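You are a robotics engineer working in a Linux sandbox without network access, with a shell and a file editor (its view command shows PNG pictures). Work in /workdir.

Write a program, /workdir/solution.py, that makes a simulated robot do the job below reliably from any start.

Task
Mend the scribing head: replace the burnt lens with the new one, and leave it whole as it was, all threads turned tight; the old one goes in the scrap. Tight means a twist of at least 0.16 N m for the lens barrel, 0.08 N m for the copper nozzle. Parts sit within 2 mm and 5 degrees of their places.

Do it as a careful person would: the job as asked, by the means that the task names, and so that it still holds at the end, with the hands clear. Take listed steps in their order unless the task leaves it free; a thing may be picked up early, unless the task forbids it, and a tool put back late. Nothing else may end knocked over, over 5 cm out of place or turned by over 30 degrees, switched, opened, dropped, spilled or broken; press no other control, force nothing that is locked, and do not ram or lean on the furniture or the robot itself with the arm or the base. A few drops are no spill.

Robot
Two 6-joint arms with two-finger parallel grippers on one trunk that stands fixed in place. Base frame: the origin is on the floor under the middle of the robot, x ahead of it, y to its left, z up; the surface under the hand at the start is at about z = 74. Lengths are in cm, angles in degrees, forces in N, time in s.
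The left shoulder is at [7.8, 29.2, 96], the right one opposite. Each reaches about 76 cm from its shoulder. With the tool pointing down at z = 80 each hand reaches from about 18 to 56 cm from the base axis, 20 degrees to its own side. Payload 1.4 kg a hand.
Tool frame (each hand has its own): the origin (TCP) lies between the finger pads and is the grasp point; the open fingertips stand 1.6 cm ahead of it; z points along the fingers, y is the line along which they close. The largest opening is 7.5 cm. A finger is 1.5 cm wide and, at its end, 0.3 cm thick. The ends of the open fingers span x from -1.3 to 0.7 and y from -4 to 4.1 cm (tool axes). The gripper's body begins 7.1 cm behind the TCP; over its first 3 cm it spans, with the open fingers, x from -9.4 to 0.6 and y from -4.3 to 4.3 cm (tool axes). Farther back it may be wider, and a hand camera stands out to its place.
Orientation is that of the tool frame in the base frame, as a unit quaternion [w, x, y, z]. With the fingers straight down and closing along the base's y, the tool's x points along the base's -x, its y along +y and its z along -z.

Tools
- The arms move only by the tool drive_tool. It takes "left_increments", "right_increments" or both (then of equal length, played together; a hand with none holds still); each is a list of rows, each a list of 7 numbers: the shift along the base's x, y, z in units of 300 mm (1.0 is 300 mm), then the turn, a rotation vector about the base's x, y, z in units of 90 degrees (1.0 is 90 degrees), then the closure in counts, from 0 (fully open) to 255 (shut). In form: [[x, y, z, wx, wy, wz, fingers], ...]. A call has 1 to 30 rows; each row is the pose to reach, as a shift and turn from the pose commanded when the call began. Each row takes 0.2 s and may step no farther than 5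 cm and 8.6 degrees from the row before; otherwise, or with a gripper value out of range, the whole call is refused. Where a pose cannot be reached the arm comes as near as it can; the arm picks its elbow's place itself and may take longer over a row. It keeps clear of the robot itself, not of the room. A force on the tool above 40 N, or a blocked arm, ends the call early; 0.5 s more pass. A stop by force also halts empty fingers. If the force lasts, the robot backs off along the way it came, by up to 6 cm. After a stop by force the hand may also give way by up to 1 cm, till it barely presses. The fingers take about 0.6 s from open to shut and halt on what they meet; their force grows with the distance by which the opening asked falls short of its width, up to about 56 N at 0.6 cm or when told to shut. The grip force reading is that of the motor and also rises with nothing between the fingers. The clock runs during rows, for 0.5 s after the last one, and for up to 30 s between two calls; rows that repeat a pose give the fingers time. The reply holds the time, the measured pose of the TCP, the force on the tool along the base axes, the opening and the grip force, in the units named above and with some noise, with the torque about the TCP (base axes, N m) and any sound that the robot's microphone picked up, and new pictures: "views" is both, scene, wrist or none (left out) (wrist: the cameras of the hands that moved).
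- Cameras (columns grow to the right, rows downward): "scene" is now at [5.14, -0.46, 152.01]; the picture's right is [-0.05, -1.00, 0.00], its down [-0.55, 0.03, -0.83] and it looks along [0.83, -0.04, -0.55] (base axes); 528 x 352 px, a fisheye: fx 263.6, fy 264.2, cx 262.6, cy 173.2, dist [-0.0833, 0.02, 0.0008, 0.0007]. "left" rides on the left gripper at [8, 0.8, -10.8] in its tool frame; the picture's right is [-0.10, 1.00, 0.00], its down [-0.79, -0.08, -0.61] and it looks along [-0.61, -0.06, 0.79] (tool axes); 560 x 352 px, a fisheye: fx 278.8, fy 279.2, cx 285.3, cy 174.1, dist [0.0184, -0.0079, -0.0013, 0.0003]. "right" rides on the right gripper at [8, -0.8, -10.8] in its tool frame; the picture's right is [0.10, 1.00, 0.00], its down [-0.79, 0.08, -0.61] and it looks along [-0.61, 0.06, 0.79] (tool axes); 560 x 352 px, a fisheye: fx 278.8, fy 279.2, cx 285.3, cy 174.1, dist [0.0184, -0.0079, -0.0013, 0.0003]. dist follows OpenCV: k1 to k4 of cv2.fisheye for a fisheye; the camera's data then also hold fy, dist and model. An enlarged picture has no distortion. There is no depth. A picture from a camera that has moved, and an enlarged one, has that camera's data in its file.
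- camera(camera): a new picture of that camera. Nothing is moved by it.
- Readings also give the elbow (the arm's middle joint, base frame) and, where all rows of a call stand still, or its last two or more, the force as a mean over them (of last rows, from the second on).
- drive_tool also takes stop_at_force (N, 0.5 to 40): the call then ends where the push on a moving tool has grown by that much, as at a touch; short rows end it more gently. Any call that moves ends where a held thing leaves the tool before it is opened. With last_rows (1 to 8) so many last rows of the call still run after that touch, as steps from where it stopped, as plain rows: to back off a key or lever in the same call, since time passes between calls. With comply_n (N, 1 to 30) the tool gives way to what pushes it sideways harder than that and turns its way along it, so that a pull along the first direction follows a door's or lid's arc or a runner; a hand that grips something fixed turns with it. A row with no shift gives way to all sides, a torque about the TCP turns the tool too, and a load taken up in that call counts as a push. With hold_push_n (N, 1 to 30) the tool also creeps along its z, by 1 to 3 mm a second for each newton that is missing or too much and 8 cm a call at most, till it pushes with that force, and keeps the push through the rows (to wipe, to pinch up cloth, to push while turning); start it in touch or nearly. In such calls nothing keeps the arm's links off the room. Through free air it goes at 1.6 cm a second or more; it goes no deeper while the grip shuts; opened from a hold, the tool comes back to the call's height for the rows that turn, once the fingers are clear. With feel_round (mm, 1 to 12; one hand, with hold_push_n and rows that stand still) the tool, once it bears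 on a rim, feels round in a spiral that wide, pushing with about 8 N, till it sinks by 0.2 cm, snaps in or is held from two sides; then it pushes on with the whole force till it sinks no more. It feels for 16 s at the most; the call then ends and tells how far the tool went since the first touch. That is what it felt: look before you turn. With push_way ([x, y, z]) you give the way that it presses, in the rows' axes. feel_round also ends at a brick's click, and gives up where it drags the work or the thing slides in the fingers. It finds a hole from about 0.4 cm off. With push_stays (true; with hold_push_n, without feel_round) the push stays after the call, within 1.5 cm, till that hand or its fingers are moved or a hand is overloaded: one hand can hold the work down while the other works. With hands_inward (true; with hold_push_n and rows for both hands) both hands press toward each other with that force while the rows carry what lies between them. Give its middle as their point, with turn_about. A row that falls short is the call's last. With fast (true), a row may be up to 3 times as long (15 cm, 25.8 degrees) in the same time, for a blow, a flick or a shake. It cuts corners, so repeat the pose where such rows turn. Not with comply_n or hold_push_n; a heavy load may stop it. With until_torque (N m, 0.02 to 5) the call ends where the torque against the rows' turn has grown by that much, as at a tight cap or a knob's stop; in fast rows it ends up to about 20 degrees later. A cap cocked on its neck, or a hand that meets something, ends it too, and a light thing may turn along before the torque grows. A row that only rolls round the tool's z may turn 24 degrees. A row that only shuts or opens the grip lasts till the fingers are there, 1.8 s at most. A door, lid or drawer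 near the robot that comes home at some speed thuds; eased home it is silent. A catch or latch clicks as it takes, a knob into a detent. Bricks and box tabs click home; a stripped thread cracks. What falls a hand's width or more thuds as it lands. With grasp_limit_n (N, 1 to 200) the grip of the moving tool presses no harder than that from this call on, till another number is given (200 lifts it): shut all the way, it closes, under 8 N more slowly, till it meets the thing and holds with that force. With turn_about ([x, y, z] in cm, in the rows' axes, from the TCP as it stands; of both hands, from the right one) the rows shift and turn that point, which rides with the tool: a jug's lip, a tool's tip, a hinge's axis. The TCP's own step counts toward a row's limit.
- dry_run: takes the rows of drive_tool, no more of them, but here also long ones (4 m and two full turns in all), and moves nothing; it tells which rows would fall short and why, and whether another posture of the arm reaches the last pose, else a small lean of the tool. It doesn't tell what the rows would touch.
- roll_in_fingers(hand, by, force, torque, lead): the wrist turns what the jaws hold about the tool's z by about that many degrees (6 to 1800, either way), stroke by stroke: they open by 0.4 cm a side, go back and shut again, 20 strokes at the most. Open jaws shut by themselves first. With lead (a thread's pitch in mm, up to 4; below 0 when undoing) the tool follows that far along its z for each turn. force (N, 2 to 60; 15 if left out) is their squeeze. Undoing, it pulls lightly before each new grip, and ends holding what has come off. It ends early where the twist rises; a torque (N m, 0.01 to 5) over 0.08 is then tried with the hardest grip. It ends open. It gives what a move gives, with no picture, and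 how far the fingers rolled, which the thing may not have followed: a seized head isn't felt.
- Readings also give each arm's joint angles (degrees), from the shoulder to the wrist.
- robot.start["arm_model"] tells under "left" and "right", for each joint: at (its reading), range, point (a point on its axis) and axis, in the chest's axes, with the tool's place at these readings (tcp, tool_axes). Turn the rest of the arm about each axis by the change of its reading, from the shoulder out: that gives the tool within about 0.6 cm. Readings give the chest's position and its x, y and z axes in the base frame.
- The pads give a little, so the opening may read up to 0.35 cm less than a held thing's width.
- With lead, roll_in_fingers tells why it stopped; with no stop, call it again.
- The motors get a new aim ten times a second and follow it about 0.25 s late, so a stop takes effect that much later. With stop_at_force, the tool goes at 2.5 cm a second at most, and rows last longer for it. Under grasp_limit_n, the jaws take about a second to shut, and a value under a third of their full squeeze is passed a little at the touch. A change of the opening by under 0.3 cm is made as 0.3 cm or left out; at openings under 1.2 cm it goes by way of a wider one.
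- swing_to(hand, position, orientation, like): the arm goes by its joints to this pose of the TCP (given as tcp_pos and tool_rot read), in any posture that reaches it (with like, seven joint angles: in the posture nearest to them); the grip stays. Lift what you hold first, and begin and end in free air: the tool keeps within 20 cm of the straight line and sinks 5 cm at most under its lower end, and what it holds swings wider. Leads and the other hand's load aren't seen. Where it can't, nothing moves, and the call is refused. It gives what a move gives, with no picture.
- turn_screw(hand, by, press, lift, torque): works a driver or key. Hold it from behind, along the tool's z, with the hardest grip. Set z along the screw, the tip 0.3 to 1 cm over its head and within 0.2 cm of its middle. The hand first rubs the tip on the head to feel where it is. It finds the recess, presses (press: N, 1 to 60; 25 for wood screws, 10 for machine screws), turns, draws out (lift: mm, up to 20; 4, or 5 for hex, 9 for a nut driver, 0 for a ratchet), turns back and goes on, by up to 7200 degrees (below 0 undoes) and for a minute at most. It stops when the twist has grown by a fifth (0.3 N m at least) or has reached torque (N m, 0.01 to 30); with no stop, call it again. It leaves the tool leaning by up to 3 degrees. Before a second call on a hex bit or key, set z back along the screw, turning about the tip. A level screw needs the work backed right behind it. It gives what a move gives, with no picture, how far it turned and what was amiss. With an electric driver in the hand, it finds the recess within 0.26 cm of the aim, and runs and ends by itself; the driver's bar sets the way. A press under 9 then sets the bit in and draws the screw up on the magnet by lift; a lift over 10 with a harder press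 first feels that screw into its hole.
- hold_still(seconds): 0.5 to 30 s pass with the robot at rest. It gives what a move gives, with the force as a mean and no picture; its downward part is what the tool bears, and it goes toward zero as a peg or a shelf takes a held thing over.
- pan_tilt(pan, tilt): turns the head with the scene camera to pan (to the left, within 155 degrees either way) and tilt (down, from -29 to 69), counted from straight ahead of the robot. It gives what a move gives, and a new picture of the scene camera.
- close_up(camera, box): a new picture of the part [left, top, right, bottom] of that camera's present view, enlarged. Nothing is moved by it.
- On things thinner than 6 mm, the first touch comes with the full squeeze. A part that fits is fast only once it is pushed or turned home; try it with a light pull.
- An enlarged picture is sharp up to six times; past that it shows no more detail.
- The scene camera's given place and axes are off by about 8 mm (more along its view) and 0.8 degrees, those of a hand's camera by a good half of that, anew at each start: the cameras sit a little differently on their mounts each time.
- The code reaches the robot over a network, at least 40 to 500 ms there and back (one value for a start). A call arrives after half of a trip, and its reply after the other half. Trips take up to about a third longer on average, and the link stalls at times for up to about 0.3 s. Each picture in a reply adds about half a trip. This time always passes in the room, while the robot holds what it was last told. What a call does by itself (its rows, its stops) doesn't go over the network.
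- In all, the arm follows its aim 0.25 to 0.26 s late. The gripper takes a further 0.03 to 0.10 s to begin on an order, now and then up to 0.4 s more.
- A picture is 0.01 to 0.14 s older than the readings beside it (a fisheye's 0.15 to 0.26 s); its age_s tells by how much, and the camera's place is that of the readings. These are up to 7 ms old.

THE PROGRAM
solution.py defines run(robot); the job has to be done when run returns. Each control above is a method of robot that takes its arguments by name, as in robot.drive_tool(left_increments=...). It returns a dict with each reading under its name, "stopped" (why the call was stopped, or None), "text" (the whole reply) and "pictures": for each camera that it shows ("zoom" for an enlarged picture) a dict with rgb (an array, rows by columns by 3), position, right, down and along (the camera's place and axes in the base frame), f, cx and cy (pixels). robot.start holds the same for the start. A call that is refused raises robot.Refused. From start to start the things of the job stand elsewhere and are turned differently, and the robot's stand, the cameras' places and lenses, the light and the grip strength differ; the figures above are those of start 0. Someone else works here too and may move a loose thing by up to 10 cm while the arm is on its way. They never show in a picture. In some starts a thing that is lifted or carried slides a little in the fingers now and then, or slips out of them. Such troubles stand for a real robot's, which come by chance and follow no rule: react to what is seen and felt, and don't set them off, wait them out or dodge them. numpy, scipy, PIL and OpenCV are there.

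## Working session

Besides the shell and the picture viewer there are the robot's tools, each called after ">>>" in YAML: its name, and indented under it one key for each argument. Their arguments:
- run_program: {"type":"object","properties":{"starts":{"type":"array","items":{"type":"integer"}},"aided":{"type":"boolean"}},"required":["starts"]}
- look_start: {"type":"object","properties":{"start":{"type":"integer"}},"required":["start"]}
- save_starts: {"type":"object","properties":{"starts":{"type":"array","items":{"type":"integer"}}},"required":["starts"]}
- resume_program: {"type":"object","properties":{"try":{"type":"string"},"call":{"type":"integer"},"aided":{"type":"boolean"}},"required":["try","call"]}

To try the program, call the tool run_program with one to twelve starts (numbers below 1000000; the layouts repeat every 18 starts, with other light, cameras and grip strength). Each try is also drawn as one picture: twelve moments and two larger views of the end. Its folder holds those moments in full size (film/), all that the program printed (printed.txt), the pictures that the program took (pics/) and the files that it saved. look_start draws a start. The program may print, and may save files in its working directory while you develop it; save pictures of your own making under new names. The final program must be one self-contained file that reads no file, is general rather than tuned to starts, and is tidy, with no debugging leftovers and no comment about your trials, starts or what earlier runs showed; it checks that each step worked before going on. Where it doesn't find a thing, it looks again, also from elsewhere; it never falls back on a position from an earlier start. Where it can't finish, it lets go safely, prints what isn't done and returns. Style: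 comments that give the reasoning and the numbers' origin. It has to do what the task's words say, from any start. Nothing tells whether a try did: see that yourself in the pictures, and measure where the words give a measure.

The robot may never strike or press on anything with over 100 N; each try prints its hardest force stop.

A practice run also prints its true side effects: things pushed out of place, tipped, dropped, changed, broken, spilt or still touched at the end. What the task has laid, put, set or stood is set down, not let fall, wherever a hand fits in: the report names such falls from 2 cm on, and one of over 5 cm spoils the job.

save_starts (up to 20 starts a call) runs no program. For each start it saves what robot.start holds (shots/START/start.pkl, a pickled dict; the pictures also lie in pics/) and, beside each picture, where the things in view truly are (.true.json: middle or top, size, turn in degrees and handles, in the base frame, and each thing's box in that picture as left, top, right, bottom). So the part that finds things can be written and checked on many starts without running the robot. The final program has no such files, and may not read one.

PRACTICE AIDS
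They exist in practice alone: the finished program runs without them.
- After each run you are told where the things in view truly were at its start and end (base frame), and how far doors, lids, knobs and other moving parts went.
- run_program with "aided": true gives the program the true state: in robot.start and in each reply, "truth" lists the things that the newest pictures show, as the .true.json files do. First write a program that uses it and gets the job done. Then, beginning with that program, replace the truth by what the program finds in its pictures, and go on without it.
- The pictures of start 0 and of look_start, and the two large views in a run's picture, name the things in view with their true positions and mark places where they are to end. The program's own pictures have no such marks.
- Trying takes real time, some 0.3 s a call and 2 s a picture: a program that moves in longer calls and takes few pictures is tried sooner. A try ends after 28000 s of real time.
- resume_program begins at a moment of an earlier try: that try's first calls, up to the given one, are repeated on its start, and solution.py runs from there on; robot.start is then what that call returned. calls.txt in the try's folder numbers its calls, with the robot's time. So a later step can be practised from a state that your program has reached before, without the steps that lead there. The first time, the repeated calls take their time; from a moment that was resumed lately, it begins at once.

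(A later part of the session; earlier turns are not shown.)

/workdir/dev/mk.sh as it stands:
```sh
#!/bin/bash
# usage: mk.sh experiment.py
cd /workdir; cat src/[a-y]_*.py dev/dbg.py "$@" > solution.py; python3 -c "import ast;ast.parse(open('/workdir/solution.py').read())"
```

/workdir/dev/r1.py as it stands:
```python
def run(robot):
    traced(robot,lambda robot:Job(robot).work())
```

>>> run_program:
  starts: [73,74,76,77,82,83]
  aided: true

```text
start 73: the program ran to its end; ended at 251 s after 125 calls; force stops 0; side effects: none; picture: runs/020_start73/film.png
truly, at the start (base frame, cm): scribing head middle [33.2, -6.2, 76.6], turned -47.0 degrees; lens middle [50.5, -28.8, 74.9], turned 18.0 degrees; lens barrel middle [33.2, -6.2, 82.7], turned -47.0 degrees; copper nozzle middle [33.2, -6.2, 87.5], turned -47.0 degrees; scrap top [40.7, 15.5, 74.4], turned 96.0 degrees; scrap tray middle [40.7, 15.5, 75.1], turned -84.0 degrees; lens coaster middle [43.5, -21.0, 74.3], turned -90.0 degrees; leaflet middle [61.4, -0.3, 88.3], turned -88.0 degrees; red hose plug middle [35.3, 41.8, 74.7], turned -180.0 degrees; green hose plug middle [31.1, 43.3, 74.7], turned -180.0 degrees
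truly, at the end (base frame, cm): scribing head middle [33.2, -6.1, 76.6], turned -47.0 degrees; lens middle [50.5, -28.8, 74.9], turned 18.0 degrees; spacer ring middle [40.0, -9.4, 75.7], turned -93.0 degrees; cover window middle [41.4, -9.4, 75.7], turned -93.0 degrees; gas ring middle [46.5, -9.4, 74.9], turned -121.0 degrees; lens barrel middle [33.2, -20.3, 78.4], turned 15.0 degrees; copper nozzle middle [33.2, -20.3, 83.2], turned 15.0 degrees; burnt lens middle [38.2, -9.5, 75.8], turned -90.0 degrees; scrap top [40.7, 15.5, 74.4], turned 96.0 degrees; lens coaster middle [43.5, -21.0, 74.3], turned -90.0 degrees; green hose plug middle [31.1, 43.3, 74.7], turned -180.0 degrees; red hose plug middle [35.3, 41.8, 74.7], turned -180.0 degrees; yellow hose plug middle [39.5, 43.3, 74.7], turned -180.0 degrees; white hose plug middle [43.7, 41.8, 74.7], turned -180.0 degrees; blue hose plug middle [47.9, 43.3, 74.7], turned -180.0 degrees; leaflet middle [61.4, -0.3, 88.3], turned -88.0 degrees
DROP 83 burnt lens with what is on it row 2 of 11 from 7.0
    lens z74.9 t0; spacer r z75.7 t90; cover wi z75.7 t90; gas ring z74.9 t180; lens bar z78.4 t0; burnt le z75.8 t90
Trouble: the burnt lens with what is on it slipped out of the fingers.
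FAILED RuntimeError: the spacer ring is nowhere to be seen

start 74: the program ran to its end; ended at 319 s after 194 calls; force stops 0; side effects: none; picture: runs/020_start74/film.png
truly, at the start (base frame, cm): scribing head middle [40.5, -15.4, 76.6], turned -141.0 degrees; lens middle [36.5, -33.1, 74.9], turned 148.0 degrees; lens barrel middle [40.5, -15.4, 82.7], turned -141.0 degrees; copper nozzle middle [40.5, -15.4, 87.5], turned -141.0 degrees; scrap top [42.3, 2.2, 74.4], turned 108.0 degrees; red hose plug middle [35.3, 36.8, 74.7], turned -180.0 degrees; green hose plug middle [31.1, 38.3, 74.7], turned -180.0 degrees; yellow hose plug middle [39.5, 38.3, 74.7], turned -180.0 degrees; lens coaster middle [43.5, -26.0, 74.3], turned -90.0 degrees; white hose plug middle [43.7, 36.8, 74.7], turned -180.0 degrees; blue hose plug middle [47.9, 38.3, 74.7], turned -180.0 degrees; leaflet middle [60.5, -12.2, 88.3], turned -94.0 degrees; scrap tray middle [42.3, 2.2, 75.1], turned -72.0 degrees
truly, at the end (base frame, cm): scribing head middle [40.5, -15.4, 76.6], turned -141.0 degrees; lens middle [38.6, -21.9, 75.2], turned 159.0 degrees; spacer ring middle [30.4, -21.5, 76.3], turned -129.0 degrees; cover window middle [30.4, -21.5, 77.7], turned -129.0 degrees; gas ring middle [30.4, -21.5, 79.1], turned -129.0 degrees; lens barrel middle [30.2, -7.8, 78.4], turned -59.0 degrees; copper nozzle middle [30.2, -7.8, 83.2], turned -59.0 degrees; burnt lens middle [30.5, -21.5, 74.9], turned -129.0 degrees; scrap top [42.3, 2.2, 74.4], turned 108.0 degrees; green hose plug middle [31.1, 38.3, 74.7], turned -180.0 degrees; red hose plug middle [35.3, 36.8, 74.7], turned -180.0 degrees; yellow hose plug middle [39.5, 38.3, 74.7], turned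 -180.0 degrees; white hose plug middle [43.7, 36.8, 74.7], turned -180.0 degrees; blue hose plug middle [47.9, 38.3, 74.7], turned -180.0 degrees; lens coaster middle [43.5, -26.0, 74.3], turned -90.0 degrees; leaflet middle [60.5, -12.2, 88.3], turned -94.0 degrees
DROP 87 burnt lens with what is on it row 10 of 19 from 1.6
    lens z74.9 t0; spacer r z76.3 t0; lens bar z78.4 t0; burnt le z74.9 t0; cover wi z77.7 t0; gas ring z79.1 t0
Trouble: some of the burnt lens with what is on it slipped out of the fingers.
DROP 109 new lens row 8 of 17 from 5.6
    lens z75.2 t13; spacer r z76.3 t0; cover wi z77.7 t0; gas ring z79.1 t0; lens bar z78.4 t0; burnt le z74.9 t0
Trouble: the new lens slipped out of the fingers.
Trouble: the new lens is not where or as it was.
Trouble: the new lens is not where or as it was.
Trouble: the new lens is not where or as it was.
Trouble: the new lens is not where or as it was.
Trouble: the new lens is not where or as it was.
Trouble: the new lens is not where or as it was.
Trouble: the new lens is not where or as it was.
Trouble: the new lens is not where or as it was.
Trouble: the new lens is not where or as it was.
Trouble: the new lens is not where or as it was.
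Not finished: the new lens is not in the head; the head is not whole; the threads are not tight; the burnt lens has not been seen in the scrap.

start 76: the program ran to its end; ended at 411 s after 198 calls; force stops 0; side effects: none; picture: runs/020_start76/film.png
truly, at the start (base frame, cm): scribing head middle [26.5, -18.7, 76.6], turned -86.0 degrees; lens middle [42.3, -16.5, 74.9], turned -119.0 degrees; lens barrel middle [26.5, -18.7, 82.7], turned -86.0 degrees; copper nozzle middle [26.5, -18.7, 87.5], turned -86.0 degrees; scrap top [34.1, 7.9, 74.4], turned 85.0 degrees; red hose plug middle [30.3, 36.8, 74.7], turned -180.0 degrees; yellow hose plug middle [34.5, 38.3, 74.7], turned -180.0 degrees; green hose plug middle [26.1, 38.3, 74.7], turned -180.0 degrees; white hose plug middle [38.7, 36.8, 74.7], turned -180.0 degrees; lens coaster middle [38.5, -26.0, 74.3], turned -90.0 degrees; blue hose plug middle [42.9, 38.3, 74.7], turned -180.0 degrees; scrap tray middle [34.1, 7.9, 75.1], turned -95.0 degrees; leaflet middle [55.8, -13.0, 88.3], turned -91.0 degrees
truly, at the end (base frame, cm): scribing head middle [26.5, -18.7, 76.6], turned -84.0 degrees; lens middle [42.7, -16.6, 74.9], turned -116.0 degrees; spacer ring middle [30.2, -6.7, 76.3], turned -91.0 degrees; cover window middle [30.2, -6.6, 77.7], turned -90.0 degrees; gas ring middle [30.2, -6.6, 79.1], turned -91.0 degrees; lens barrel middle [36.7, -18.9, 76.3], turned 132.0 degrees; copper nozzle middle [40.2, -15.7, 76.3], turned 132.0 degrees; burnt lens middle [30.2, -6.7, 74.9], turned -91.0 degrees; scrap top [34.1, 7.9, 74.4], turned 85.0 degrees; green hose plug middle [26.1, 38.3, 74.7], turned -180.0 degrees; red hose plug middle [30.3, 36.8, 74.7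], turned -180.0 degrees; yellow hose plug middle [34.5, 38.3, 74.7], turned -180.0 degrees; white hose plug middle [38.7, 36.8, 74.7], turned -180.0 degrees; blue hose plug middle [42.9, 38.3, 74.7], turned -180.0 degrees; lens coaster middle [38.5, -26.0, 74.3], turned -90.0 degrees; leaflet middle [55.8, -13.0, 88.3], turned -91.0 degrees
DROP 70 barrel row 3 of 12 from 12.1
    lens z74.9 t0; spacer r z81.1 t0; cover wi z82.5 t0; gas ring z83.9 t0; lens bar z76.3 t90; burnt le z79.7 t0
Trouble: the barrel slipped out of the fingers.
DROP 89 burnt lens with what is on it row 10 of 19 from 1.8
    lens z74.9 t0; spacer r z76.3 t0; cover wi z77.7 t0; gas ring z79.1 t0; lens bar z76.3 t90; burnt le z74.9 t0
Trouble: some of the burnt lens with what is on it slipped out of the fingers.
Trouble: the new lens is not where or as it was.
Trouble: the new lens is not where or as it was.
Trouble: the new lens is not where or as it was.
Trouble: the new lens is not where or as it was.
Trouble: the new lens is not where or as it was.
Trouble: the new lens is not where or as it was.
Trouble: the new lens is not where or as it was.
Trouble: the new lens is not where or as it was.
Trouble: the new lens is not where or as it was.
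Trouble: the new lens is not where or as it was.
Not finished: the new lens is not in the head; the head is not whole; the threads are not tight; the burnt lens has not been seen in the scrap.

start 77: the program ran to its end; ended at 402 s after 243 calls; force stops 0; side effects: none; picture: runs/020_start77/film.png
truly, at the start (base frame, cm): scribing head middle [29.6, 8.6, 76.6], turned -17.0 degrees; lens middle [32.1, 23.0, 74.9], turned -17.0 degrees; lens barrel middle [29.6, 8.6, 82.7], turned -17.0 degrees; copper nozzle middle [29.6, 8.6, 87.5], turned -17.0 degrees; scrap top [22.0, 39.6, 74.4], turned 131.0 degrees; scrap tray middle [22.0, 39.6, 75.1], turned -49.0 degrees; leaflet middle [51.5, 27.9, 88.3], turned -45.0 degrees; white hose plug middle [1.4, 53.4, 74.7], turned -135.0 degrees; lens coaster middle [45.6, 8.8, 74.3], turned -45.0 degrees; blue hose plug middle [3.3, 57.4, 74.7], turned -135.0 degrees
truly, at the end (base frame, cm): scribing head middle [29.6, 8.4, 76.6], turned -15.0 degrees; lens middle [31.4, 12.6, 75.4], turned 26.0 degrees; spacer ring middle [32.4, 19.0, 74.9], turned 134.0 degrees; cover window middle [42.3, 11.0, 75.3], turned 166.0 degrees; gas ring middle [46.6, 10.1, 75.5], turned -150.0 degrees; lens barrel middle [37.2, -1.5, 78.4], turned 99.0 degrees; copper nozzle middle [37.2, -1.5, 83.2], turned 99.0 degrees; burnt lens middle [25.5, 11.9, 75.7], turned 99.0 degrees; scrap top [22.0, 39.6, 74.4], turned 131.0 degrees; scrap tray middle [22.0, 39.6, 75.1], turned -49.0 degrees; leaflet middle [51.5, 27.9, 88.3], turned -45.0 degrees; white hose plug middle [1.4, 53.4, 74.7], turned -135.0 degrees; blue hose plug middle [3.3, 57.4, 74.7], turned -135.0 degrees; yellow hose plug middle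 [-2.6, 51.5, 74.7], turned -135.0 degrees; lens coaster middle [45.6, 8.8, 74.3], turned -45.0 degrees
DROP 87 burnt lens with what is on it row 0 of 9 from 6.5
    lens z74.9 t0; spacer r z81.6 t41; cover wi z83.6 t9; gas ring z85.0 t9; lens bar z78.4 t0; burnt le z80.6 t42
Trouble: some of the burnt lens with what is on it slipped out of the fingers.
Trouble: the burnt lens with what is on it slipped out of the fingers.
DROP 117 new lens row 6 of 15 from 6.4
    lens z75.4 t27; spacer r z74.9 t0; cover wi z75.3 t167; gas ring z75.5 t180; lens bar z78.4 t0; burnt le z75.7 t52
Trouble: the new lens slipped out of the fingers.
Trouble: the new lens is not where or as it was.
Trouble: the new lens is not where or as it was.
Trouble: the new lens is not where or as it was.
Trouble: the new lens is not where or as it was.
Trouble: the new lens is not where or as it was.
Trouble: the new lens is not where or as it was.
Trouble: the new lens is not where or as it was.
Trouble: the new lens is not where or as it was.
Trouble: the new lens is not where or as it was.
Not finished: the new lens is not in the head; the head is not whole; the threads are not tight; the burnt lens has not been seen in the scrap.

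start 82: the program ran to its end; ended at 271 s after 127 calls; force stops 0; side effects: none; picture: runs/020_start82/film.png
truly, at the start (base frame, cm): scribing head middle [36.2, -5.1, 76.6], turned -114.0 degrees; lens middle [23.3, -7.0, 74.9], turned 128.0 degrees; lens barrel middle [36.2, -5.1, 82.7], turned -114.0 degrees; copper nozzle middle [36.2, -5.1, 87.5], turned -114.0 degrees; scrap top [37.0, 13.3, 74.4], turned 74.0 degrees; lens coaster middle [38.5, -16.0, 74.3], turned -90.0 degrees; scrap tray middle [37.0, 13.3, 75.1], turned -106.0 degrees; leaflet middle [54.4, -5.1, 88.3], turned -88.0 degrees
truly, at the end (base frame, cm): scribing head middle [36.3, -5.0, 76.6], turned -114.0 degrees; lens middle [23.2, -6.9, 74.9], turned 127.0 degrees; spacer ring middle [33.3, -12.9, 75.7], turned -21.0 degrees; cover window middle [32.7, -14.2, 75.7], turned -20.0 degrees; gas ring middle [32.3, -15.6, 75.8], turned -19.0 degrees; lens barrel middle [27.2, -8.3, 76.3], turned -38.0 degrees; copper nozzle middle [24.3, -12.0, 76.3], turned -38.0 degrees; burnt lens middle [34.0, -11.4, 75.7], turned -29.0 degrees; scrap top [37.0, 13.3, 74.4], turned 74.0 degrees; lens coaster middle [38.5, -16.0, 74.3], turned -90.0 degrees; leaflet middle [54.4, -5.1, 88.3], turned -88.0 degrees; red hose plug middle [30.3, 46.8, 74.7], turned -180.0 degrees; green hose plug middle [26.1, 48.3, 74.7], turned -180.0 degrees; yellow hose plug middle [34.5, 48.3, 74.7], turned -180.0 degrees; white hose plug middle [38.7, 46.8, 74.7], turned -180.0 degrees; blue hose plug middle [42.9, 48.3, 74.7], turned -180.0 degrees
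DROP 68 barrel row 2 of 11 from 12.3
    lens z74.9 t0; spacer r z81.1 t0; cover wi z82.5 t0; gas ring z83.9 t0; lens bar z76.3 t90; burnt le z79.7 t0
Trouble: the barrel slipped out of the fingers.
DROP 85 burnt lens with what is on it row 9 of 18 from 3.6
    lens z74.9 t0; spacer r z75.7 t90; cover wi z75.7 t90; gas ring z75.8 t90; lens bar z76.3 t90; burnt le z75.7 t90
Trouble: the burnt lens with what is on it slipped out of the fingers.
FAILED RuntimeError: the gas ring is nowhere to be seen

start 83: the program ran to its end; ended at 363 s after 190 calls; force stops 0; side effects: none; picture: runs/020_start83/film.png
truly, at the start (base frame, cm): scribing head middle [40.3, -14.6, 76.6], turned -162.0 degrees; lens middle [40.3, -40.8, 74.9], turned 4.0 degrees; lens barrel middle [40.3, -14.6, 82.7], turned -162.0 degrees; copper nozzle middle [40.3, -14.6, 87.5], turned -162.0 degrees; scrap top [36.3, 4.5, 74.4], turned 85.0 degrees; scrap tray middle [36.3, 4.5, 75.1], turned -95.0 degrees; lens coaster middle [38.5, -36.0, 74.3], turned -90.0 degrees; red hose plug middle [30.3, 26.8, 74.7], turned -180.0 degrees; green hose plug middle [26.1, 28.3, 74.7], turned -180.0 degrees; leaflet middle [56.5, -14.3, 88.3], turned -89.0 degrees; yellow hose plug middle [34.5, 28.3, 74.7], turned -180.0 degrees; white hose plug middle [38.7, 26.8, 74.7], turned -180.0 degrees; blue hose plug middle [42.9, 28.3, 74.7], turned -180.0 degrees
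truly, at the end (base frame, cm): scribing head middle [40.3, -14.6, 76.6], turned -162.0 degrees; lens middle [40.3, -14.6, 79.7], turned 46.0 degrees; spacer ring middle [33.3, -10.0, 74.9], turned -151.0 degrees; cover window middle [33.4, -10.3, 76.2], turned -151.0 degrees; gas ring middle [33.4, -10.4, 77.6], turned -150.0 degrees; lens barrel middle [34.1, -26.5, 78.4], turned -109.0 degrees; copper nozzle middle [34.1, -26.5, 83.2], turned -109.0 degrees; burnt lens middle [28.3, -9.0, 74.9], turned -135.0 degrees; scrap top [36.3, 4.5, 74.4], turned 85.0 degrees; green hose plug middle [26.1, 28.3, 74.7], turned -180.0 degrees; red hose plug middle [30.3, 26.8, 74.7], turned -180.0 degrees; yellow hose plug middle [34.5, 28.3, 74.7], turned -180.0 degrees; lens coaster middle [38.5, -36.0, 74.3], turned -90.0 degrees; white hose plug middle [38.7, 26.8, 74.7], turned -180.0 degrees; blue hose plug middle [42.9, 28.3, 74.7], turned -180.0 degrees; leaflet middle [56.5, -14.3, 88.3], turned -89.0 degrees
DROP 120 spacer ring with what is on it row 3 of 12 from 5.1
    lens z79.7 t0; spacer r z74.9 t0; cover wi z76.2 t8; gas ring z77.6 t8; lens bar z78.4 t0; burnt le z74.9 t0
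Trouble: the spacer ring with what is on it slipped out of the fingers.
Trouble: the spacer ring is out of reach.
Trouble: the spacer ring is out of reach.
Trouble: the spacer ring is out of reach.
Trouble: the spacer ring is out of reach.
Trouble: the spacer ring is out of reach.
Trouble: the spacer ring is out of reach.
Trouble: the spacer ring is out of reach.
Trouble: the spacer ring is out of reach.
Trouble: the spacer ring is out of reach.
Trouble: the spacer ring is out of reach.
Trouble: the spacer ring is out of reach.
Not finished: the head is not whole; the threads are not tight; the burnt lens has not been seen in the scrap.
```

```bash
cd /workdir; dev/mk.sh dev/trace.py dev/r1.py
```

```text
(no output)
```

>>> run_program:
  starts: [96,97,99,100,101,102,103,104,105,106,107,113]
  aided: true

```text
start 96: the program ran to its end; ended at 514 s after 271 calls; force stops 0; side effects: none; picture: runs/021_start96/film.png
truly, at the start (base frame, cm): scribing head middle [47.6, 3.4, 76.6], turned -56.0 degrees; lens middle [53.4, 13.4, 74.9], turned -118.0 degrees; lens barrel middle [47.6, 3.4, 82.7], turned -56.0 degrees; copper nozzle middle [47.6, 3.4, 87.5], turned -56.0 degrees; scrap top [36.5, 22.0, 74.4], turned 119.0 degrees; scrap tray middle [36.5, 22.0, 75.1], turned -61.0 degrees; leaflet middle [59.2, 35.5, 88.3], turned -45.0 degrees; lens coaster middle [59.8, 8.8, 74.3], turned -45.0 degrees
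truly, at the end (base frame, cm): scribing head middle [47.7, 3.3, 76.6], turned -55.0 degrees; lens middle [47.7, 3.3, 79.7], turned -132.0 degrees; spacer ring middle [47.7, 3.3, 81.1], turned -55.0 degrees; cover window middle [47.7, 3.3, 82.5], turned -55.0 degrees; gas ring middle [47.7, 3.3, 83.9], turned -55.0 degrees; lens barrel middle [42.9, 11.9, 76.3], turned -149.0 degrees; copper nozzle middle [45.4, 7.8, 76.3], turned -149.0 degrees; burnt lens middle [39.6, 9.6, 74.9], turned -53.0 degrees; scrap top [36.5, 22.0, 74.4], turned 119.0 degrees; scrap tray middle [36.5, 22.0, 75.1], turned -61.0 degrees; leaflet middle [59.2, 35.5, 88.3], turned -45.0 degrees
Trouble: the burnt lens with what is on it came along with the spacer ring with what is on it.
Trouble: the barrel slipped out of the fingers.
Trouble: the barrel is not where or as it was.
Trouble: the barrel is not where or as it was.
Trouble: the barrel is not where or as it was.
Trouble: the barrel is not where or as it was.
Trouble: the barrel is not where or as it was.
Trouble: the barrel is not where or as it was.
Trouble: the barrel is not where or as it was.
Trouble: the barrel is not where or as it was.
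Trouble: the barrel is not where or as it was.
Trouble: the barrel is not where or as it was.
Not finished: the head is not whole; the threads are not tight; the burnt lens has not been seen in the scrap.

start 97: the program ran to its end; ended at 414 s after 275 calls; force stops 0; side effects: none; picture: runs/021_start97/film.png
truly, at the start (base frame, cm): scribing head middle [38.3, 9.0, 76.6], turned -123.0 degrees; lens middle [35.9, 22.1, 74.9], turned -139.0 degrees; lens barrel middle [38.3, 9.0, 82.7], turned -123.0 degrees; copper nozzle middle [38.3, 9.0, 87.5], turned -123.0 degrees; scrap top [23.3, 31.5, 74.4], turned 115.0 degrees; leaflet middle [46.3, 33.0, 88.3], turned -44.0 degrees; scrap tray middle [23.3, 31.5, 75.1], turned -65.0 degrees; lens coaster middle [49.1, 5.3, 74.3], turned -45.0 degrees; white hose plug middle [4.9, 49.8, 74.7], turned -135.0 degrees; blue hose plug middle [6.8, 53.9, 74.7], turned -135.0 degrees
truly, at the end (base frame, cm): scribing head middle [38.8, 8.9, 76.6], turned -119.0 degrees; lens middle [38.8, 8.9, 79.7], turned -157.0 degrees; lens barrel middle [38.8, 8.9, 82.7], turned -50.0 degrees; copper nozzle middle [38.8, 8.9, 87.5], turned -50.0 degrees; burnt lens middle [25.0, 32.4, 75.3], turned -15.0 degrees; scrap top [23.3, 31.5, 74.4], turned 115.0 degrees; leaflet middle [46.3, 33.0, 88.3], turned -44.0 degrees; scrap tray middle [23.3, 31.5, 75.1], turned -65.0 degrees; blue hose plug middle [6.8, 53.9, 74.7], turned -135.0 degrees
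The head is mended.

start 99: the program ran to its end; ended at 512 s after 304 calls; force stops 0; side effects: none; picture: runs/021_start99/film.png
truly, at the start (base frame, cm): scribing head middle [48.9, -9.5, 76.6], turned -61.0 degrees; lens middle [68.4, -8.0, 74.9], turned 19.0 degrees; lens barrel middle [48.9, -9.5, 82.7], turned -61.0 degrees; copper nozzle middle [48.9, -9.5, 87.5], turned -61.0 degrees; scrap top [39.1, 5.8, 74.4], turned 104.0 degrees; scrap tray middle [39.1, 5.8, 75.1], turned -76.0 degrees; red hose plug middle [20.2, 22.7, 74.7], turned -135.0 degrees; green hose plug middle [16.2, 20.8, 74.7], turned -135.0 degrees; yellow hose plug middle [22.1, 26.7, 74.7], turned -135.0 degrees; white hose plug middle [26.2, 28.6, 74.7], turned -135.0 degrees; blue hose plug middle [28.1, 32.7, 74.7], turned -135.0 degrees
truly, at the end (base frame, cm): scribing head middle [49.2, -9.5, 76.6], turned -66.0 degrees; lens middle [49.1, -9.5, 79.7], turned 20.0 degrees; lens barrel middle [49.2, -9.5, 82.7], turned 2.0 degrees; copper nozzle middle [49.2, -9.5, 87.5], turned 2.0 degrees; burnt lens middle [39.2, 5.8, 75.3], turned -29.0 degrees; scrap top [39.1, 5.8, 74.4], turned 104.0 degrees; blue hose plug middle [28.1, 32.7, 74.7], turned -135.0 degrees; white hose plug middle [26.2, 28.6, 74.7], turned -135.0 degrees; yellow hose plug middle [22.1, 26.7, 74.7], turned -135.0 degrees; red hose plug middle [20.2, 22.7, 74.7], turned -135.0 degrees; green hose plug middle [16.2, 20.8, 74.7], turned -135.0 degrees; scrap tray middle [39.1, 5.8, 75.1], turned -76.0 degrees
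The head is mended.

start 100: the program ran to its end; ended at 544 s after 275 calls; force stops 0; side effects: none; picture: runs/021_start100/film.png
truly, at the start (base frame, cm): scribing head middle [36.2, -5.1, 76.6], turned -114.0 degrees; lens middle [23.3, -7.0, 74.9], turned 128.0 degrees; lens barrel middle [36.2, -5.1, 82.7], turned -114.0 degrees; copper nozzle middle [36.2, -5.1, 87.5], turned -114.0 degrees; scrap top [37.0, 13.3, 74.4], turned 74.0 degrees; scrap tray middle [37.0, 13.3, 75.1], turned -106.0 degrees; lens coaster middle [38.5, -16.0, 74.3], turned -90.0 degrees; leaflet middle [54.4, -5.1, 88.3], turned -88.0 degrees
truly, at the end (base frame, cm): scribing head middle [36.1, -4.7, 76.6], turned -119.0 degrees; lens middle [36.1, -4.8, 79.7], turned 108.0 degrees; lens barrel middle [36.1, -4.7, 82.7], turned -50.0 degrees; copper nozzle middle [36.1, -4.7, 87.5], turned -50.0 degrees; burnt lens middle [37.2, 13.2, 75.3], turned -111.0 degrees; scrap top [37.0, 13.3, 74.4], turned 74.0 degrees; red hose plug middle [30.3, 46.8, 74.7], turned -180.0 degrees; green hose plug middle [26.1, 48.3, 74.7], turned -180.0 degrees; yellow hose plug middle [34.5, 48.3, 74.7], turned -180.0 degrees; white hose plug middle [38.7, 46.8, 74.7], turned -180.0 degrees; blue hose plug middle [42.9, 48.3, 74.7], turned -180.0 degrees; lens coaster middle [38.5, -16.0, 74.3], turned -90.0 degrees; scrap tray middle [37.0, 13.3, 75.1], turned -106.0 degrees; leaflet middle [54.4, -5.1, 88.3], turned -88.0 degrees
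The head is mended.

start 101: the program ran to its end; ended at 440 s after 286 calls; force stops 0; side effects: none; picture: runs/021_start101/film.png
truly, at the start (base frame, cm): scribing head middle [40.3, -14.6, 76.6], turned -162.0 degrees; lens middle [40.3, -40.8, 74.9], turned 4.0 degrees; lens barrel middle [40.3, -14.6, 82.7], turned -162.0 degrees; copper nozzle middle [40.3, -14.6, 87.5], turned -162.0 degrees; scrap top [36.3, 4.5, 74.4], turned 85.0 degrees; red hose plug middle [30.3, 26.8, 74.7], turned -180.0 degrees; yellow hose plug middle [34.5, 28.3, 74.7], turned -180.0 degrees; green hose plug middle [26.1, 28.3, 74.7], turned -180.0 degrees; white hose plug middle [38.7, 26.8, 74.7], turned -180.0 degrees; blue hose plug middle [42.9, 28.3, 74.7], turned -180.0 degrees; lens coaster middle [38.5, -36.0, 74.3], turned -90.0 degrees; leaflet middle [56.5, -14.3, 88.3], turned -89.0 degrees; scrap tray middle [36.3, 4.5, 75.1], turned -95.0 degrees
truly, at the end (base frame, cm): scribing head middle [40.3, -14.8, 76.6], turned -165.0 degrees; lens middle [40.3, -14.8, 79.7], turned 42.0 degrees; lens barrel middle [40.3, -14.8, 82.7], turned -95.0 degrees; copper nozzle middle [40.3, -14.8, 87.5], turned -95.0 degrees; burnt lens middle [36.3, 4.5, 75.3], turned -139.0 degrees; scrap top [36.3, 4.5, 74.4], turned 85.0 degrees; green hose plug middle [26.1, 28.3, 74.7], turned -180.0 degrees; red hose plug middle [30.3, 26.8, 74.7], turned -180.0 degrees; yellow hose plug middle [34.5, 28.3, 74.7], turned -180.0 degrees; lens coaster middle [38.5, -36.0, 74.3], turned -90.0 degrees; white hose plug middle [38.7, 26.8, 74.7], turned -180.0 degrees; blue hose plug middle [42.9, 28.3, 74.7], turned -180.0 degrees; leaflet middle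 [56.5, -14.3, 88.3], turned -89.0 degrees; scrap tray middle [36.3, 4.5, 75.1], turned -95.0 degrees
Trouble: the new lens is not where or as it was.
The head is mended.

start 102: the program ran to its end; ended at 403 s after 254 calls; force stops 0; side effects: none; picture: runs/021_start102/film.png
truly, at the start (base frame, cm): scribing head middle [45.1, -10.0, 76.6], turned -49.0 degrees; lens middle [53.4, 10.2, 74.9], turned 139.0 degrees; lens barrel middle [45.1, -10.0, 82.7], turned -49.0 degrees; copper nozzle middle [45.1, -10.0, 87.5], turned -49.0 degrees; scrap top [41.2, 12.0, 74.4], turned 95.0 degrees; scrap tray middle [41.2, 12.0, 75.1], turned -85.0 degrees; lens coaster middle [48.5, -21.0, 74.3], turned -90.0 degrees; leaflet middle [65.9, -0.8, 88.3], turned -91.0 degrees
truly, at the end (base frame, cm): scribing head middle [45.3, -9.9, 76.6], turned -54.0 degrees; lens middle [45.3, -9.8, 79.7], turned 146.0 degrees; lens barrel middle [45.3, -9.9, 82.7], turned 8.0 degrees; copper nozzle middle [45.3, -9.9, 87.5], turned 8.0 degrees; burnt lens middle [41.3, 11.9, 75.3], turned -25.0 degrees; scrap top [41.2, 12.0, 74.4], turned 95.0 degrees; green hose plug middle [36.1, 43.3, 74.7], turned -180.0 degrees; red hose plug middle [40.3, 41.8, 74.7], turned -180.0 degrees; yellow hose plug middle [44.5, 43.3, 74.7], turned -180.0 degrees; white hose plug middle [48.7, 41.8, 74.7], turned -180.0 degrees; blue hose plug middle [52.9, 43.3, 74.7], turned -180.0 degrees; lens coaster middle [48.5, -21.0, 74.3], turned -90.0 degrees; scrap tray middle [41.2, 12.0, 75.1], turned -85.0 degrees
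The head is mended.

start 103: the program ran to its end; ended at 522 s after 337 calls; force stops 0; side effects: none; picture: runs/021_start103/film.png
truly, at the start (base frame, cm): scribing head middle [38.0, 7.0, 76.6], turned -39.0 degrees; lens middle [24.9, 1.4, 74.9], turned -162.0 degrees; lens barrel middle [38.0, 7.0, 82.7], turned -39.0 degrees; copper nozzle middle [38.0, 7.0, 87.5], turned -39.0 degrees; scrap top [39.4, 24.2, 74.4], turned 85.0 degrees; scrap tray middle [39.4, 24.2, 75.1], turned -95.0 degrees; lens coaster middle [38.5, -16.0, 74.3], turned -90.0 degrees; leaflet middle [56.2, -0.8, 88.3], turned -92.0 degrees; red hose plug middle [30.3, 46.8, 74.7], turned -180.0 degrees; green hose plug middle [26.1, 48.3, 74.7], turned -180.0 degrees; white hose plug middle [38.7, 46.8, 74.7], turned -180.0 degrees; yellow hose plug middle [34.5, 48.3, 74.7], turned -180.0 degrees; blue hose plug middle [42.9, 48.3, 74.7], turned -180.0 degrees
truly, at the end (base frame, cm): scribing head middle [38.0, 6.8, 76.6], turned -42.0 degrees; lens middle [38.0, 6.8, 79.7], turned -162.0 degrees; lens barrel middle [38.0, 6.8, 82.7], turned 27.0 degrees; copper nozzle middle [38.0, 6.8, 87.5], turned 27.0 degrees; burnt lens middle [39.9, 24.4, 75.3], turned 13.0 degrees; scrap top [39.4, 24.2, 74.4], turned 85.0 degrees; red hose plug middle [30.3, 46.8, 74.7], turned -180.0 degrees; green hose plug middle [26.1, 48.3, 74.7], turned -180.0 degrees; yellow hose plug middle [34.5, 48.3, 74.7], turned -180.0 degrees; white hose plug middle [38.7, 46.8, 74.7], turned -180.0 degrees; blue hose plug middle [42.9, 48.3, 74.7], turned -180.0 degrees; scrap tray middle [39.4, 24.2, 75.1], turned -95.0 degrees; lens coaster middle [38.5, -16.0,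 74.3], turned -90.0 degrees
Trouble: a pose is out of the left arm's reach.
Trouble: a pose is out of the left arm's reach.
Trouble: a pose is out of the left arm's reach.
Trouble: a pose is out of the left arm's reach.
Trouble: a pose is out of the left arm's reach.
Trouble: a pose is out of the left arm's reach.
Trouble: a pose is out of the left arm's reach.
Trouble: a pose is out of the left arm's reach.
Trouble: a pose is out of the left arm's reach.
Trouble: a pose is out of the left arm's reach.
The head is mended.

start 104: the program ran to its end; ended at 470 s after 270 calls; force stops 0; side effects: none; picture: runs/021_start104/film.png
truly, at the start (base frame, cm): scribing head middle [36.8, -19.8, 76.6], turned -87.0 degrees; lens middle [48.7, -11.0, 74.9], turned 36.0 degrees; lens barrel middle [36.8, -19.8, 82.7], turned -87.0 degrees; copper nozzle middle [36.8, -19.8, 87.5], turned -87.0 degrees; scrap top [38.4, 7.7, 74.4], turned 87.0 degrees; green hose plug middle [31.1, 33.3, 74.7], turned -180.0 degrees; red hose plug middle [35.3, 31.8, 74.7], turned -180.0 degrees; yellow hose plug middle [39.5, 33.3, 74.7], turned -180.0 degrees; lens coaster middle [43.5, -31.0, 74.3], turned -90.0 degrees; white hose plug middle [43.7, 31.8, 74.7], turned -180.0 degrees; blue hose plug middle [47.9, 33.3, 74.7], turned -180.0 degrees; scrap tray middle [38.4, 7.7, 75.1], turned -93.0 degrees; leaflet middle [61.1, -15.1, 88.3], turned -89.0 degrees
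truly, at the end (base frame, cm): scribing head middle [37.0, -19.8, 76.6], turned -90.0 degrees; lens middle [36.9, -19.9, 79.7], turned 29.0 degrees; lens barrel middle [37.0, -19.8, 82.7], turned -30.0 degrees; copper nozzle middle [37.0, -19.8, 87.5], turned -30.0 degrees; burnt lens middle [38.4, 7.9, 75.3], turned -38.0 degrees; scrap top [38.4, 7.7, 74.4], turned 87.0 degrees; green hose plug middle [31.1, 33.3, 74.7], turned -180.0 degrees; red hose plug middle [35.3, 31.8, 74.7], turned -180.0 degrees; yellow hose plug middle [39.5, 33.3, 74.7], turned -180.0 degrees; lens coaster middle [43.5, -31.0, 74.3], turned -90.0 degrees; white hose plug middle [43.7, 31.8, 74.7], turned -180.0 degrees; blue hose plug middle [47.9, 33.3, 74.7], turned -180.0 degrees; scrap tray middle [38.4, 7.7, 75.1], turned -93.0 degrees; leaflet middle [61.5, -15.0, 88.3], turned -89.0 degrees
The head is mended.

start 105: the program ran to its end; ended at 514 s after 278 calls; force stops 0; side effects: none; picture: runs/021_start105/film.png
truly, at the start (base frame, cm): scribing head middle [43.0, -10.3, 76.6], turned -94.0 degrees; lens middle [51.0, -4.2, 74.9], turned 161.0 degrees; lens barrel middle [43.0, -10.3, 82.7], turned -94.0 degrees; copper nozzle middle [43.0, -10.3, 87.5], turned -94.0 degrees; scrap top [49.7, 13.7, 74.4], turned 91.0 degrees; lens coaster middle [53.5, -26.0, 74.3], turned -90.0 degrees; scrap tray middle [49.7, 13.7, 75.1], turned -89.0 degrees; leaflet middle [72.0, -9.0, 88.3], turned -90.0 degrees; green hose plug middle [41.1, 38.3, 74.7], turned -180.0 degrees; red hose plug middle [45.3, 36.8, 74.7], turned -180.0 degrees
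truly, at the end (base frame, cm): scribing head middle [43.0, -10.2, 76.6], turned -95.0 degrees; lens middle [43.1, -10.2, 79.7], turned 148.0 degrees; lens barrel middle [43.0, -10.2, 82.7], turned -27.0 degrees; copper nozzle middle [43.0, -10.2, 87.5], turned -27.0 degrees; burnt lens middle [49.8, 14.0, 75.3], turned -75.0 degrees; scrap top [49.7, 13.7, 74.4], turned 91.0 degrees; green hose plug middle [41.1, 38.3, 74.7], turned -180.0 degrees; red hose plug middle [45.3, 36.8, 74.7], turned -180.0 degrees; yellow hose plug middle [49.5, 38.3, 74.7], turned -180.0 degrees; white hose plug middle [53.7, 36.8, 74.7], turned -180.0 degrees; lens coaster middle [53.5, -26.0, 74.3], turned -90.0 degrees; blue hose plug middle [57.9, 38.3, 74.7], turned -180.0 degrees; scrap tray middle [49.7, 13.7, 75.1], turned -89.0 degrees
Trouble: the new lens is not where or as it was.
The head is mended.

start 106: the program ran to its end; ended at 432 s after 281 calls; force stops 0; side effects: none; picture: runs/021_start106/film.png
truly, at the start (base frame, cm): scribing head middle [31.0, -11.5, 76.6], turned -19.0 degrees; lens middle [30.7, -22.6, 74.9], turned -145.0 degrees; lens barrel middle [31.0, -11.5, 82.7], turned -19.0 degrees; copper nozzle middle [31.0, -11.5, 87.5], turned -19.0 degrees; scrap top [32.3, 6.4, 74.4], turned -143.0 degrees; red hose plug middle [30.3, 41.8, 74.7], turned -180.0 degrees; lens coaster middle [38.5, -21.0, 74.3], turned -90.0 degrees; yellow hose plug middle [34.5, 43.3, 74.7], turned -180.0 degrees; green hose plug middle [26.1, 43.3, 74.7], turned -180.0 degrees; white hose plug middle [38.7, 41.8, 74.7], turned -180.0 degrees; blue hose plug middle [42.9, 43.3, 74.7], turned -180.0 degrees; scrap tray middle [32.3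, 6.4, 75.1], turned 37.0 degrees; leaflet middle [55.0, 0.6, 88.3], turned -89.0 degrees
truly, at the end (base frame, cm): scribing head middle [31.1, -11.5, 76.6], turned -21.0 degrees; lens middle [31.0, -11.5, 79.7], turned -160.0 degrees; lens barrel middle [31.1, -11.5, 82.7], turned 50.0 degrees; copper nozzle middle [31.1, -11.5, 87.5], turned 50.0 degrees; burnt lens middle [32.4, 6.4, 75.3], turned -5.0 degrees; scrap top [32.3, 6.4, 74.4], turned -143.0 degrees; red hose plug middle [30.3, 41.8, 74.7], turned -180.0 degrees; green hose plug middle [26.1, 43.3, 74.7], turned -180.0 degrees; yellow hose plug middle [34.5, 43.3, 74.7], turned -180.0 degrees; white hose plug middle [38.7, 41.8, 74.7], turned -180.0 degrees; blue hose plug middle [42.9, 43.3, 74.7], turned -180.0 degrees; lens coaster middle [38.5, -21.0, 74.3], turned -90.0 degrees; scrap tray middle [32.3, 6.4, 75.1], turned 37.0 degrees
The head is mended.

start 107: the program ran to its end; ended at 427 s after 257 calls; force stops 0; side effects: none; picture: runs/021_start107/film.png
truly, at the start (base frame, cm): scribing head middle [40.5, -20.9, 76.6], turned -79.0 degrees; lens middle [47.5, -5.4, 74.9], turned -73.0 degrees; lens barrel middle [40.5, -20.9, 82.7], turned -79.0 degrees; copper nozzle middle [40.5, -20.9, 87.5], turned -79.0 degrees; scrap top [41.4, 6.1, 74.4], turned 107.0 degrees; green hose plug middle [36.1, 33.3, 74.7], turned -180.0 degrees; red hose plug middle [40.3, 31.8, 74.7], turned -180.0 degrees; yellow hose plug middle [44.5, 33.3, 74.7], turned -180.0 degrees; white hose plug middle [48.7, 31.8, 74.7], turned -180.0 degrees; lens coaster middle [48.5, -31.0, 74.3], turned -90.0 degrees; blue hose plug middle [52.9, 33.3, 74.7], turned -180.0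 degrees; scrap tray middle [41.4, 6.1, 75.1], turned -73.0 degrees
truly, at the end (base frame, cm): scribing head middle [40.4, -20.9, 76.6], turned -80.0 degrees; lens middle [40.4, -20.9, 79.7], turned -27.0 degrees; lens barrel middle [40.4, -20.9, 82.7], turned -8.0 degrees; copper nozzle middle [40.4, -20.9, 87.5], turned -8.0 degrees; burnt lens middle [41.5, 6.0, 75.3], turned -49.0 degrees; scrap top [41.4, 6.1, 74.4], turned 107.0 degrees; green hose plug middle [36.1, 33.3, 74.7], turned -180.0 degrees; red hose plug middle [40.3, 31.8, 74.7], turned -180.0 degrees; yellow hose plug middle [44.5, 33.3, 74.7], turned -180.0 degrees; white hose plug middle [48.7, 31.8, 74.7], turned -180.0 degrees; lens coaster middle [48.5, -31.0, 74.3], turned -90.0 degrees; blue hose plug middle [52.9, 33.3, 74.7], turned -180.0 degrees; scrap tray middle [41.4, 6.1, 75.1], turned -73.0 degrees
The head is mended.

start 113: the program ran to its end; ended at 501 s after 261 calls; force stops 0; side effects: none; picture: runs/021_start113/film.png
truly, at the start (base frame, cm): scribing head middle [29.6, 8.6, 76.6], turned -17.0 degrees; lens middle [32.1, 23.0, 74.9], turned -17.0 degrees; lens barrel middle [29.6, 8.6, 82.7], turned -17.0 degrees; copper nozzle middle [29.6, 8.6, 87.5], turned -17.0 degrees; scrap top [22.0, 39.6, 74.4], turned 131.0 degrees; leaflet middle [51.5, 27.9, 88.3], turned -45.0 degrees; scrap tray middle [22.0, 39.6, 75.1], turned -49.0 degrees; lens coaster middle [45.6, 8.8, 74.3], turned -45.0 degrees; white hose plug middle [1.4, 53.4, 74.7], turned -135.0 degrees
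truly, at the end (base frame, cm): scribing head middle [29.7, 8.4, 76.6], turned -18.0 degrees; lens middle [29.7, 8.4, 79.7], turned -30.0 degrees; lens barrel middle [29.7, 8.4, 82.7], turned 53.0 degrees; copper nozzle middle [29.7, 8.4, 87.5], turned 53.0 degrees; burnt lens middle [24.9, 39.4, 75.3], turned 116.0 degrees; scrap top [22.0, 39.6, 74.4], turned 131.0 degrees; scrap tray middle [22.0, 39.6, 75.1], turned -49.0 degrees; leaflet middle [51.6, 28.2, 88.3], turned -46.0 degrees; white hose plug middle [1.4, 53.4, 74.7], turned -135.0 degrees; blue hose plug middle [3.3, 57.4, 74.7], turned -135.0 degrees; yellow hose plug middle [-2.6, 51.5, 74.7], turned -135.0 degrees; lens coaster middle [45.6, 8.8, 74.3], turned -45.0 degrees
The head is mended.
```

```bash
cd /workdir; ls runs | tail -20; wc -l src/*.py; ls dev
```

```text
019_start62
019_start63
020_start73
020_start74
020_start76
020_start77
020_start82
020_start83
021_start100
021_start101
021_start102
021_start103
021_start104
021_start105
021_start106
021_start107
021_start113
021_start96
021_start97
021_start99
  117 src/a_geometry.py
  227 src/b_view.py
  314 src/c_parts.py
  277 src/d_arm.py
   67 src/e_bench.py
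   90 src/f_plan.py
  193 src/g_place.py
  271 src/h_hands.py
   89 src/i_wrench.py
  197 src/j_job.py
    2 src/z_run.py
 1844 total
ba1.py
ba2.py
ba3.pkl
ba3.py
cal1.py
dbg.py
e1.py
e2.py
e3.py
e4.py
e5.py
e6.py
e7.py
e8.py
e9.py
fing1.py
fits.py
kin0.py
lay.py
lib0.py
m2.py
mk.sh
mock.py
mont.py
r1.py
r2.py
reg_survey.py
s1.py
s2.py
s3.py
s4.py
s5.py
s6.py
sm1.py
sm2.py
src_ctx2
t1.py
t2.py
t3.py
t4.py
t5.py
t6.py
t7.py
t8.py
t9.py
tools.py
trace.py
vis0.py
```

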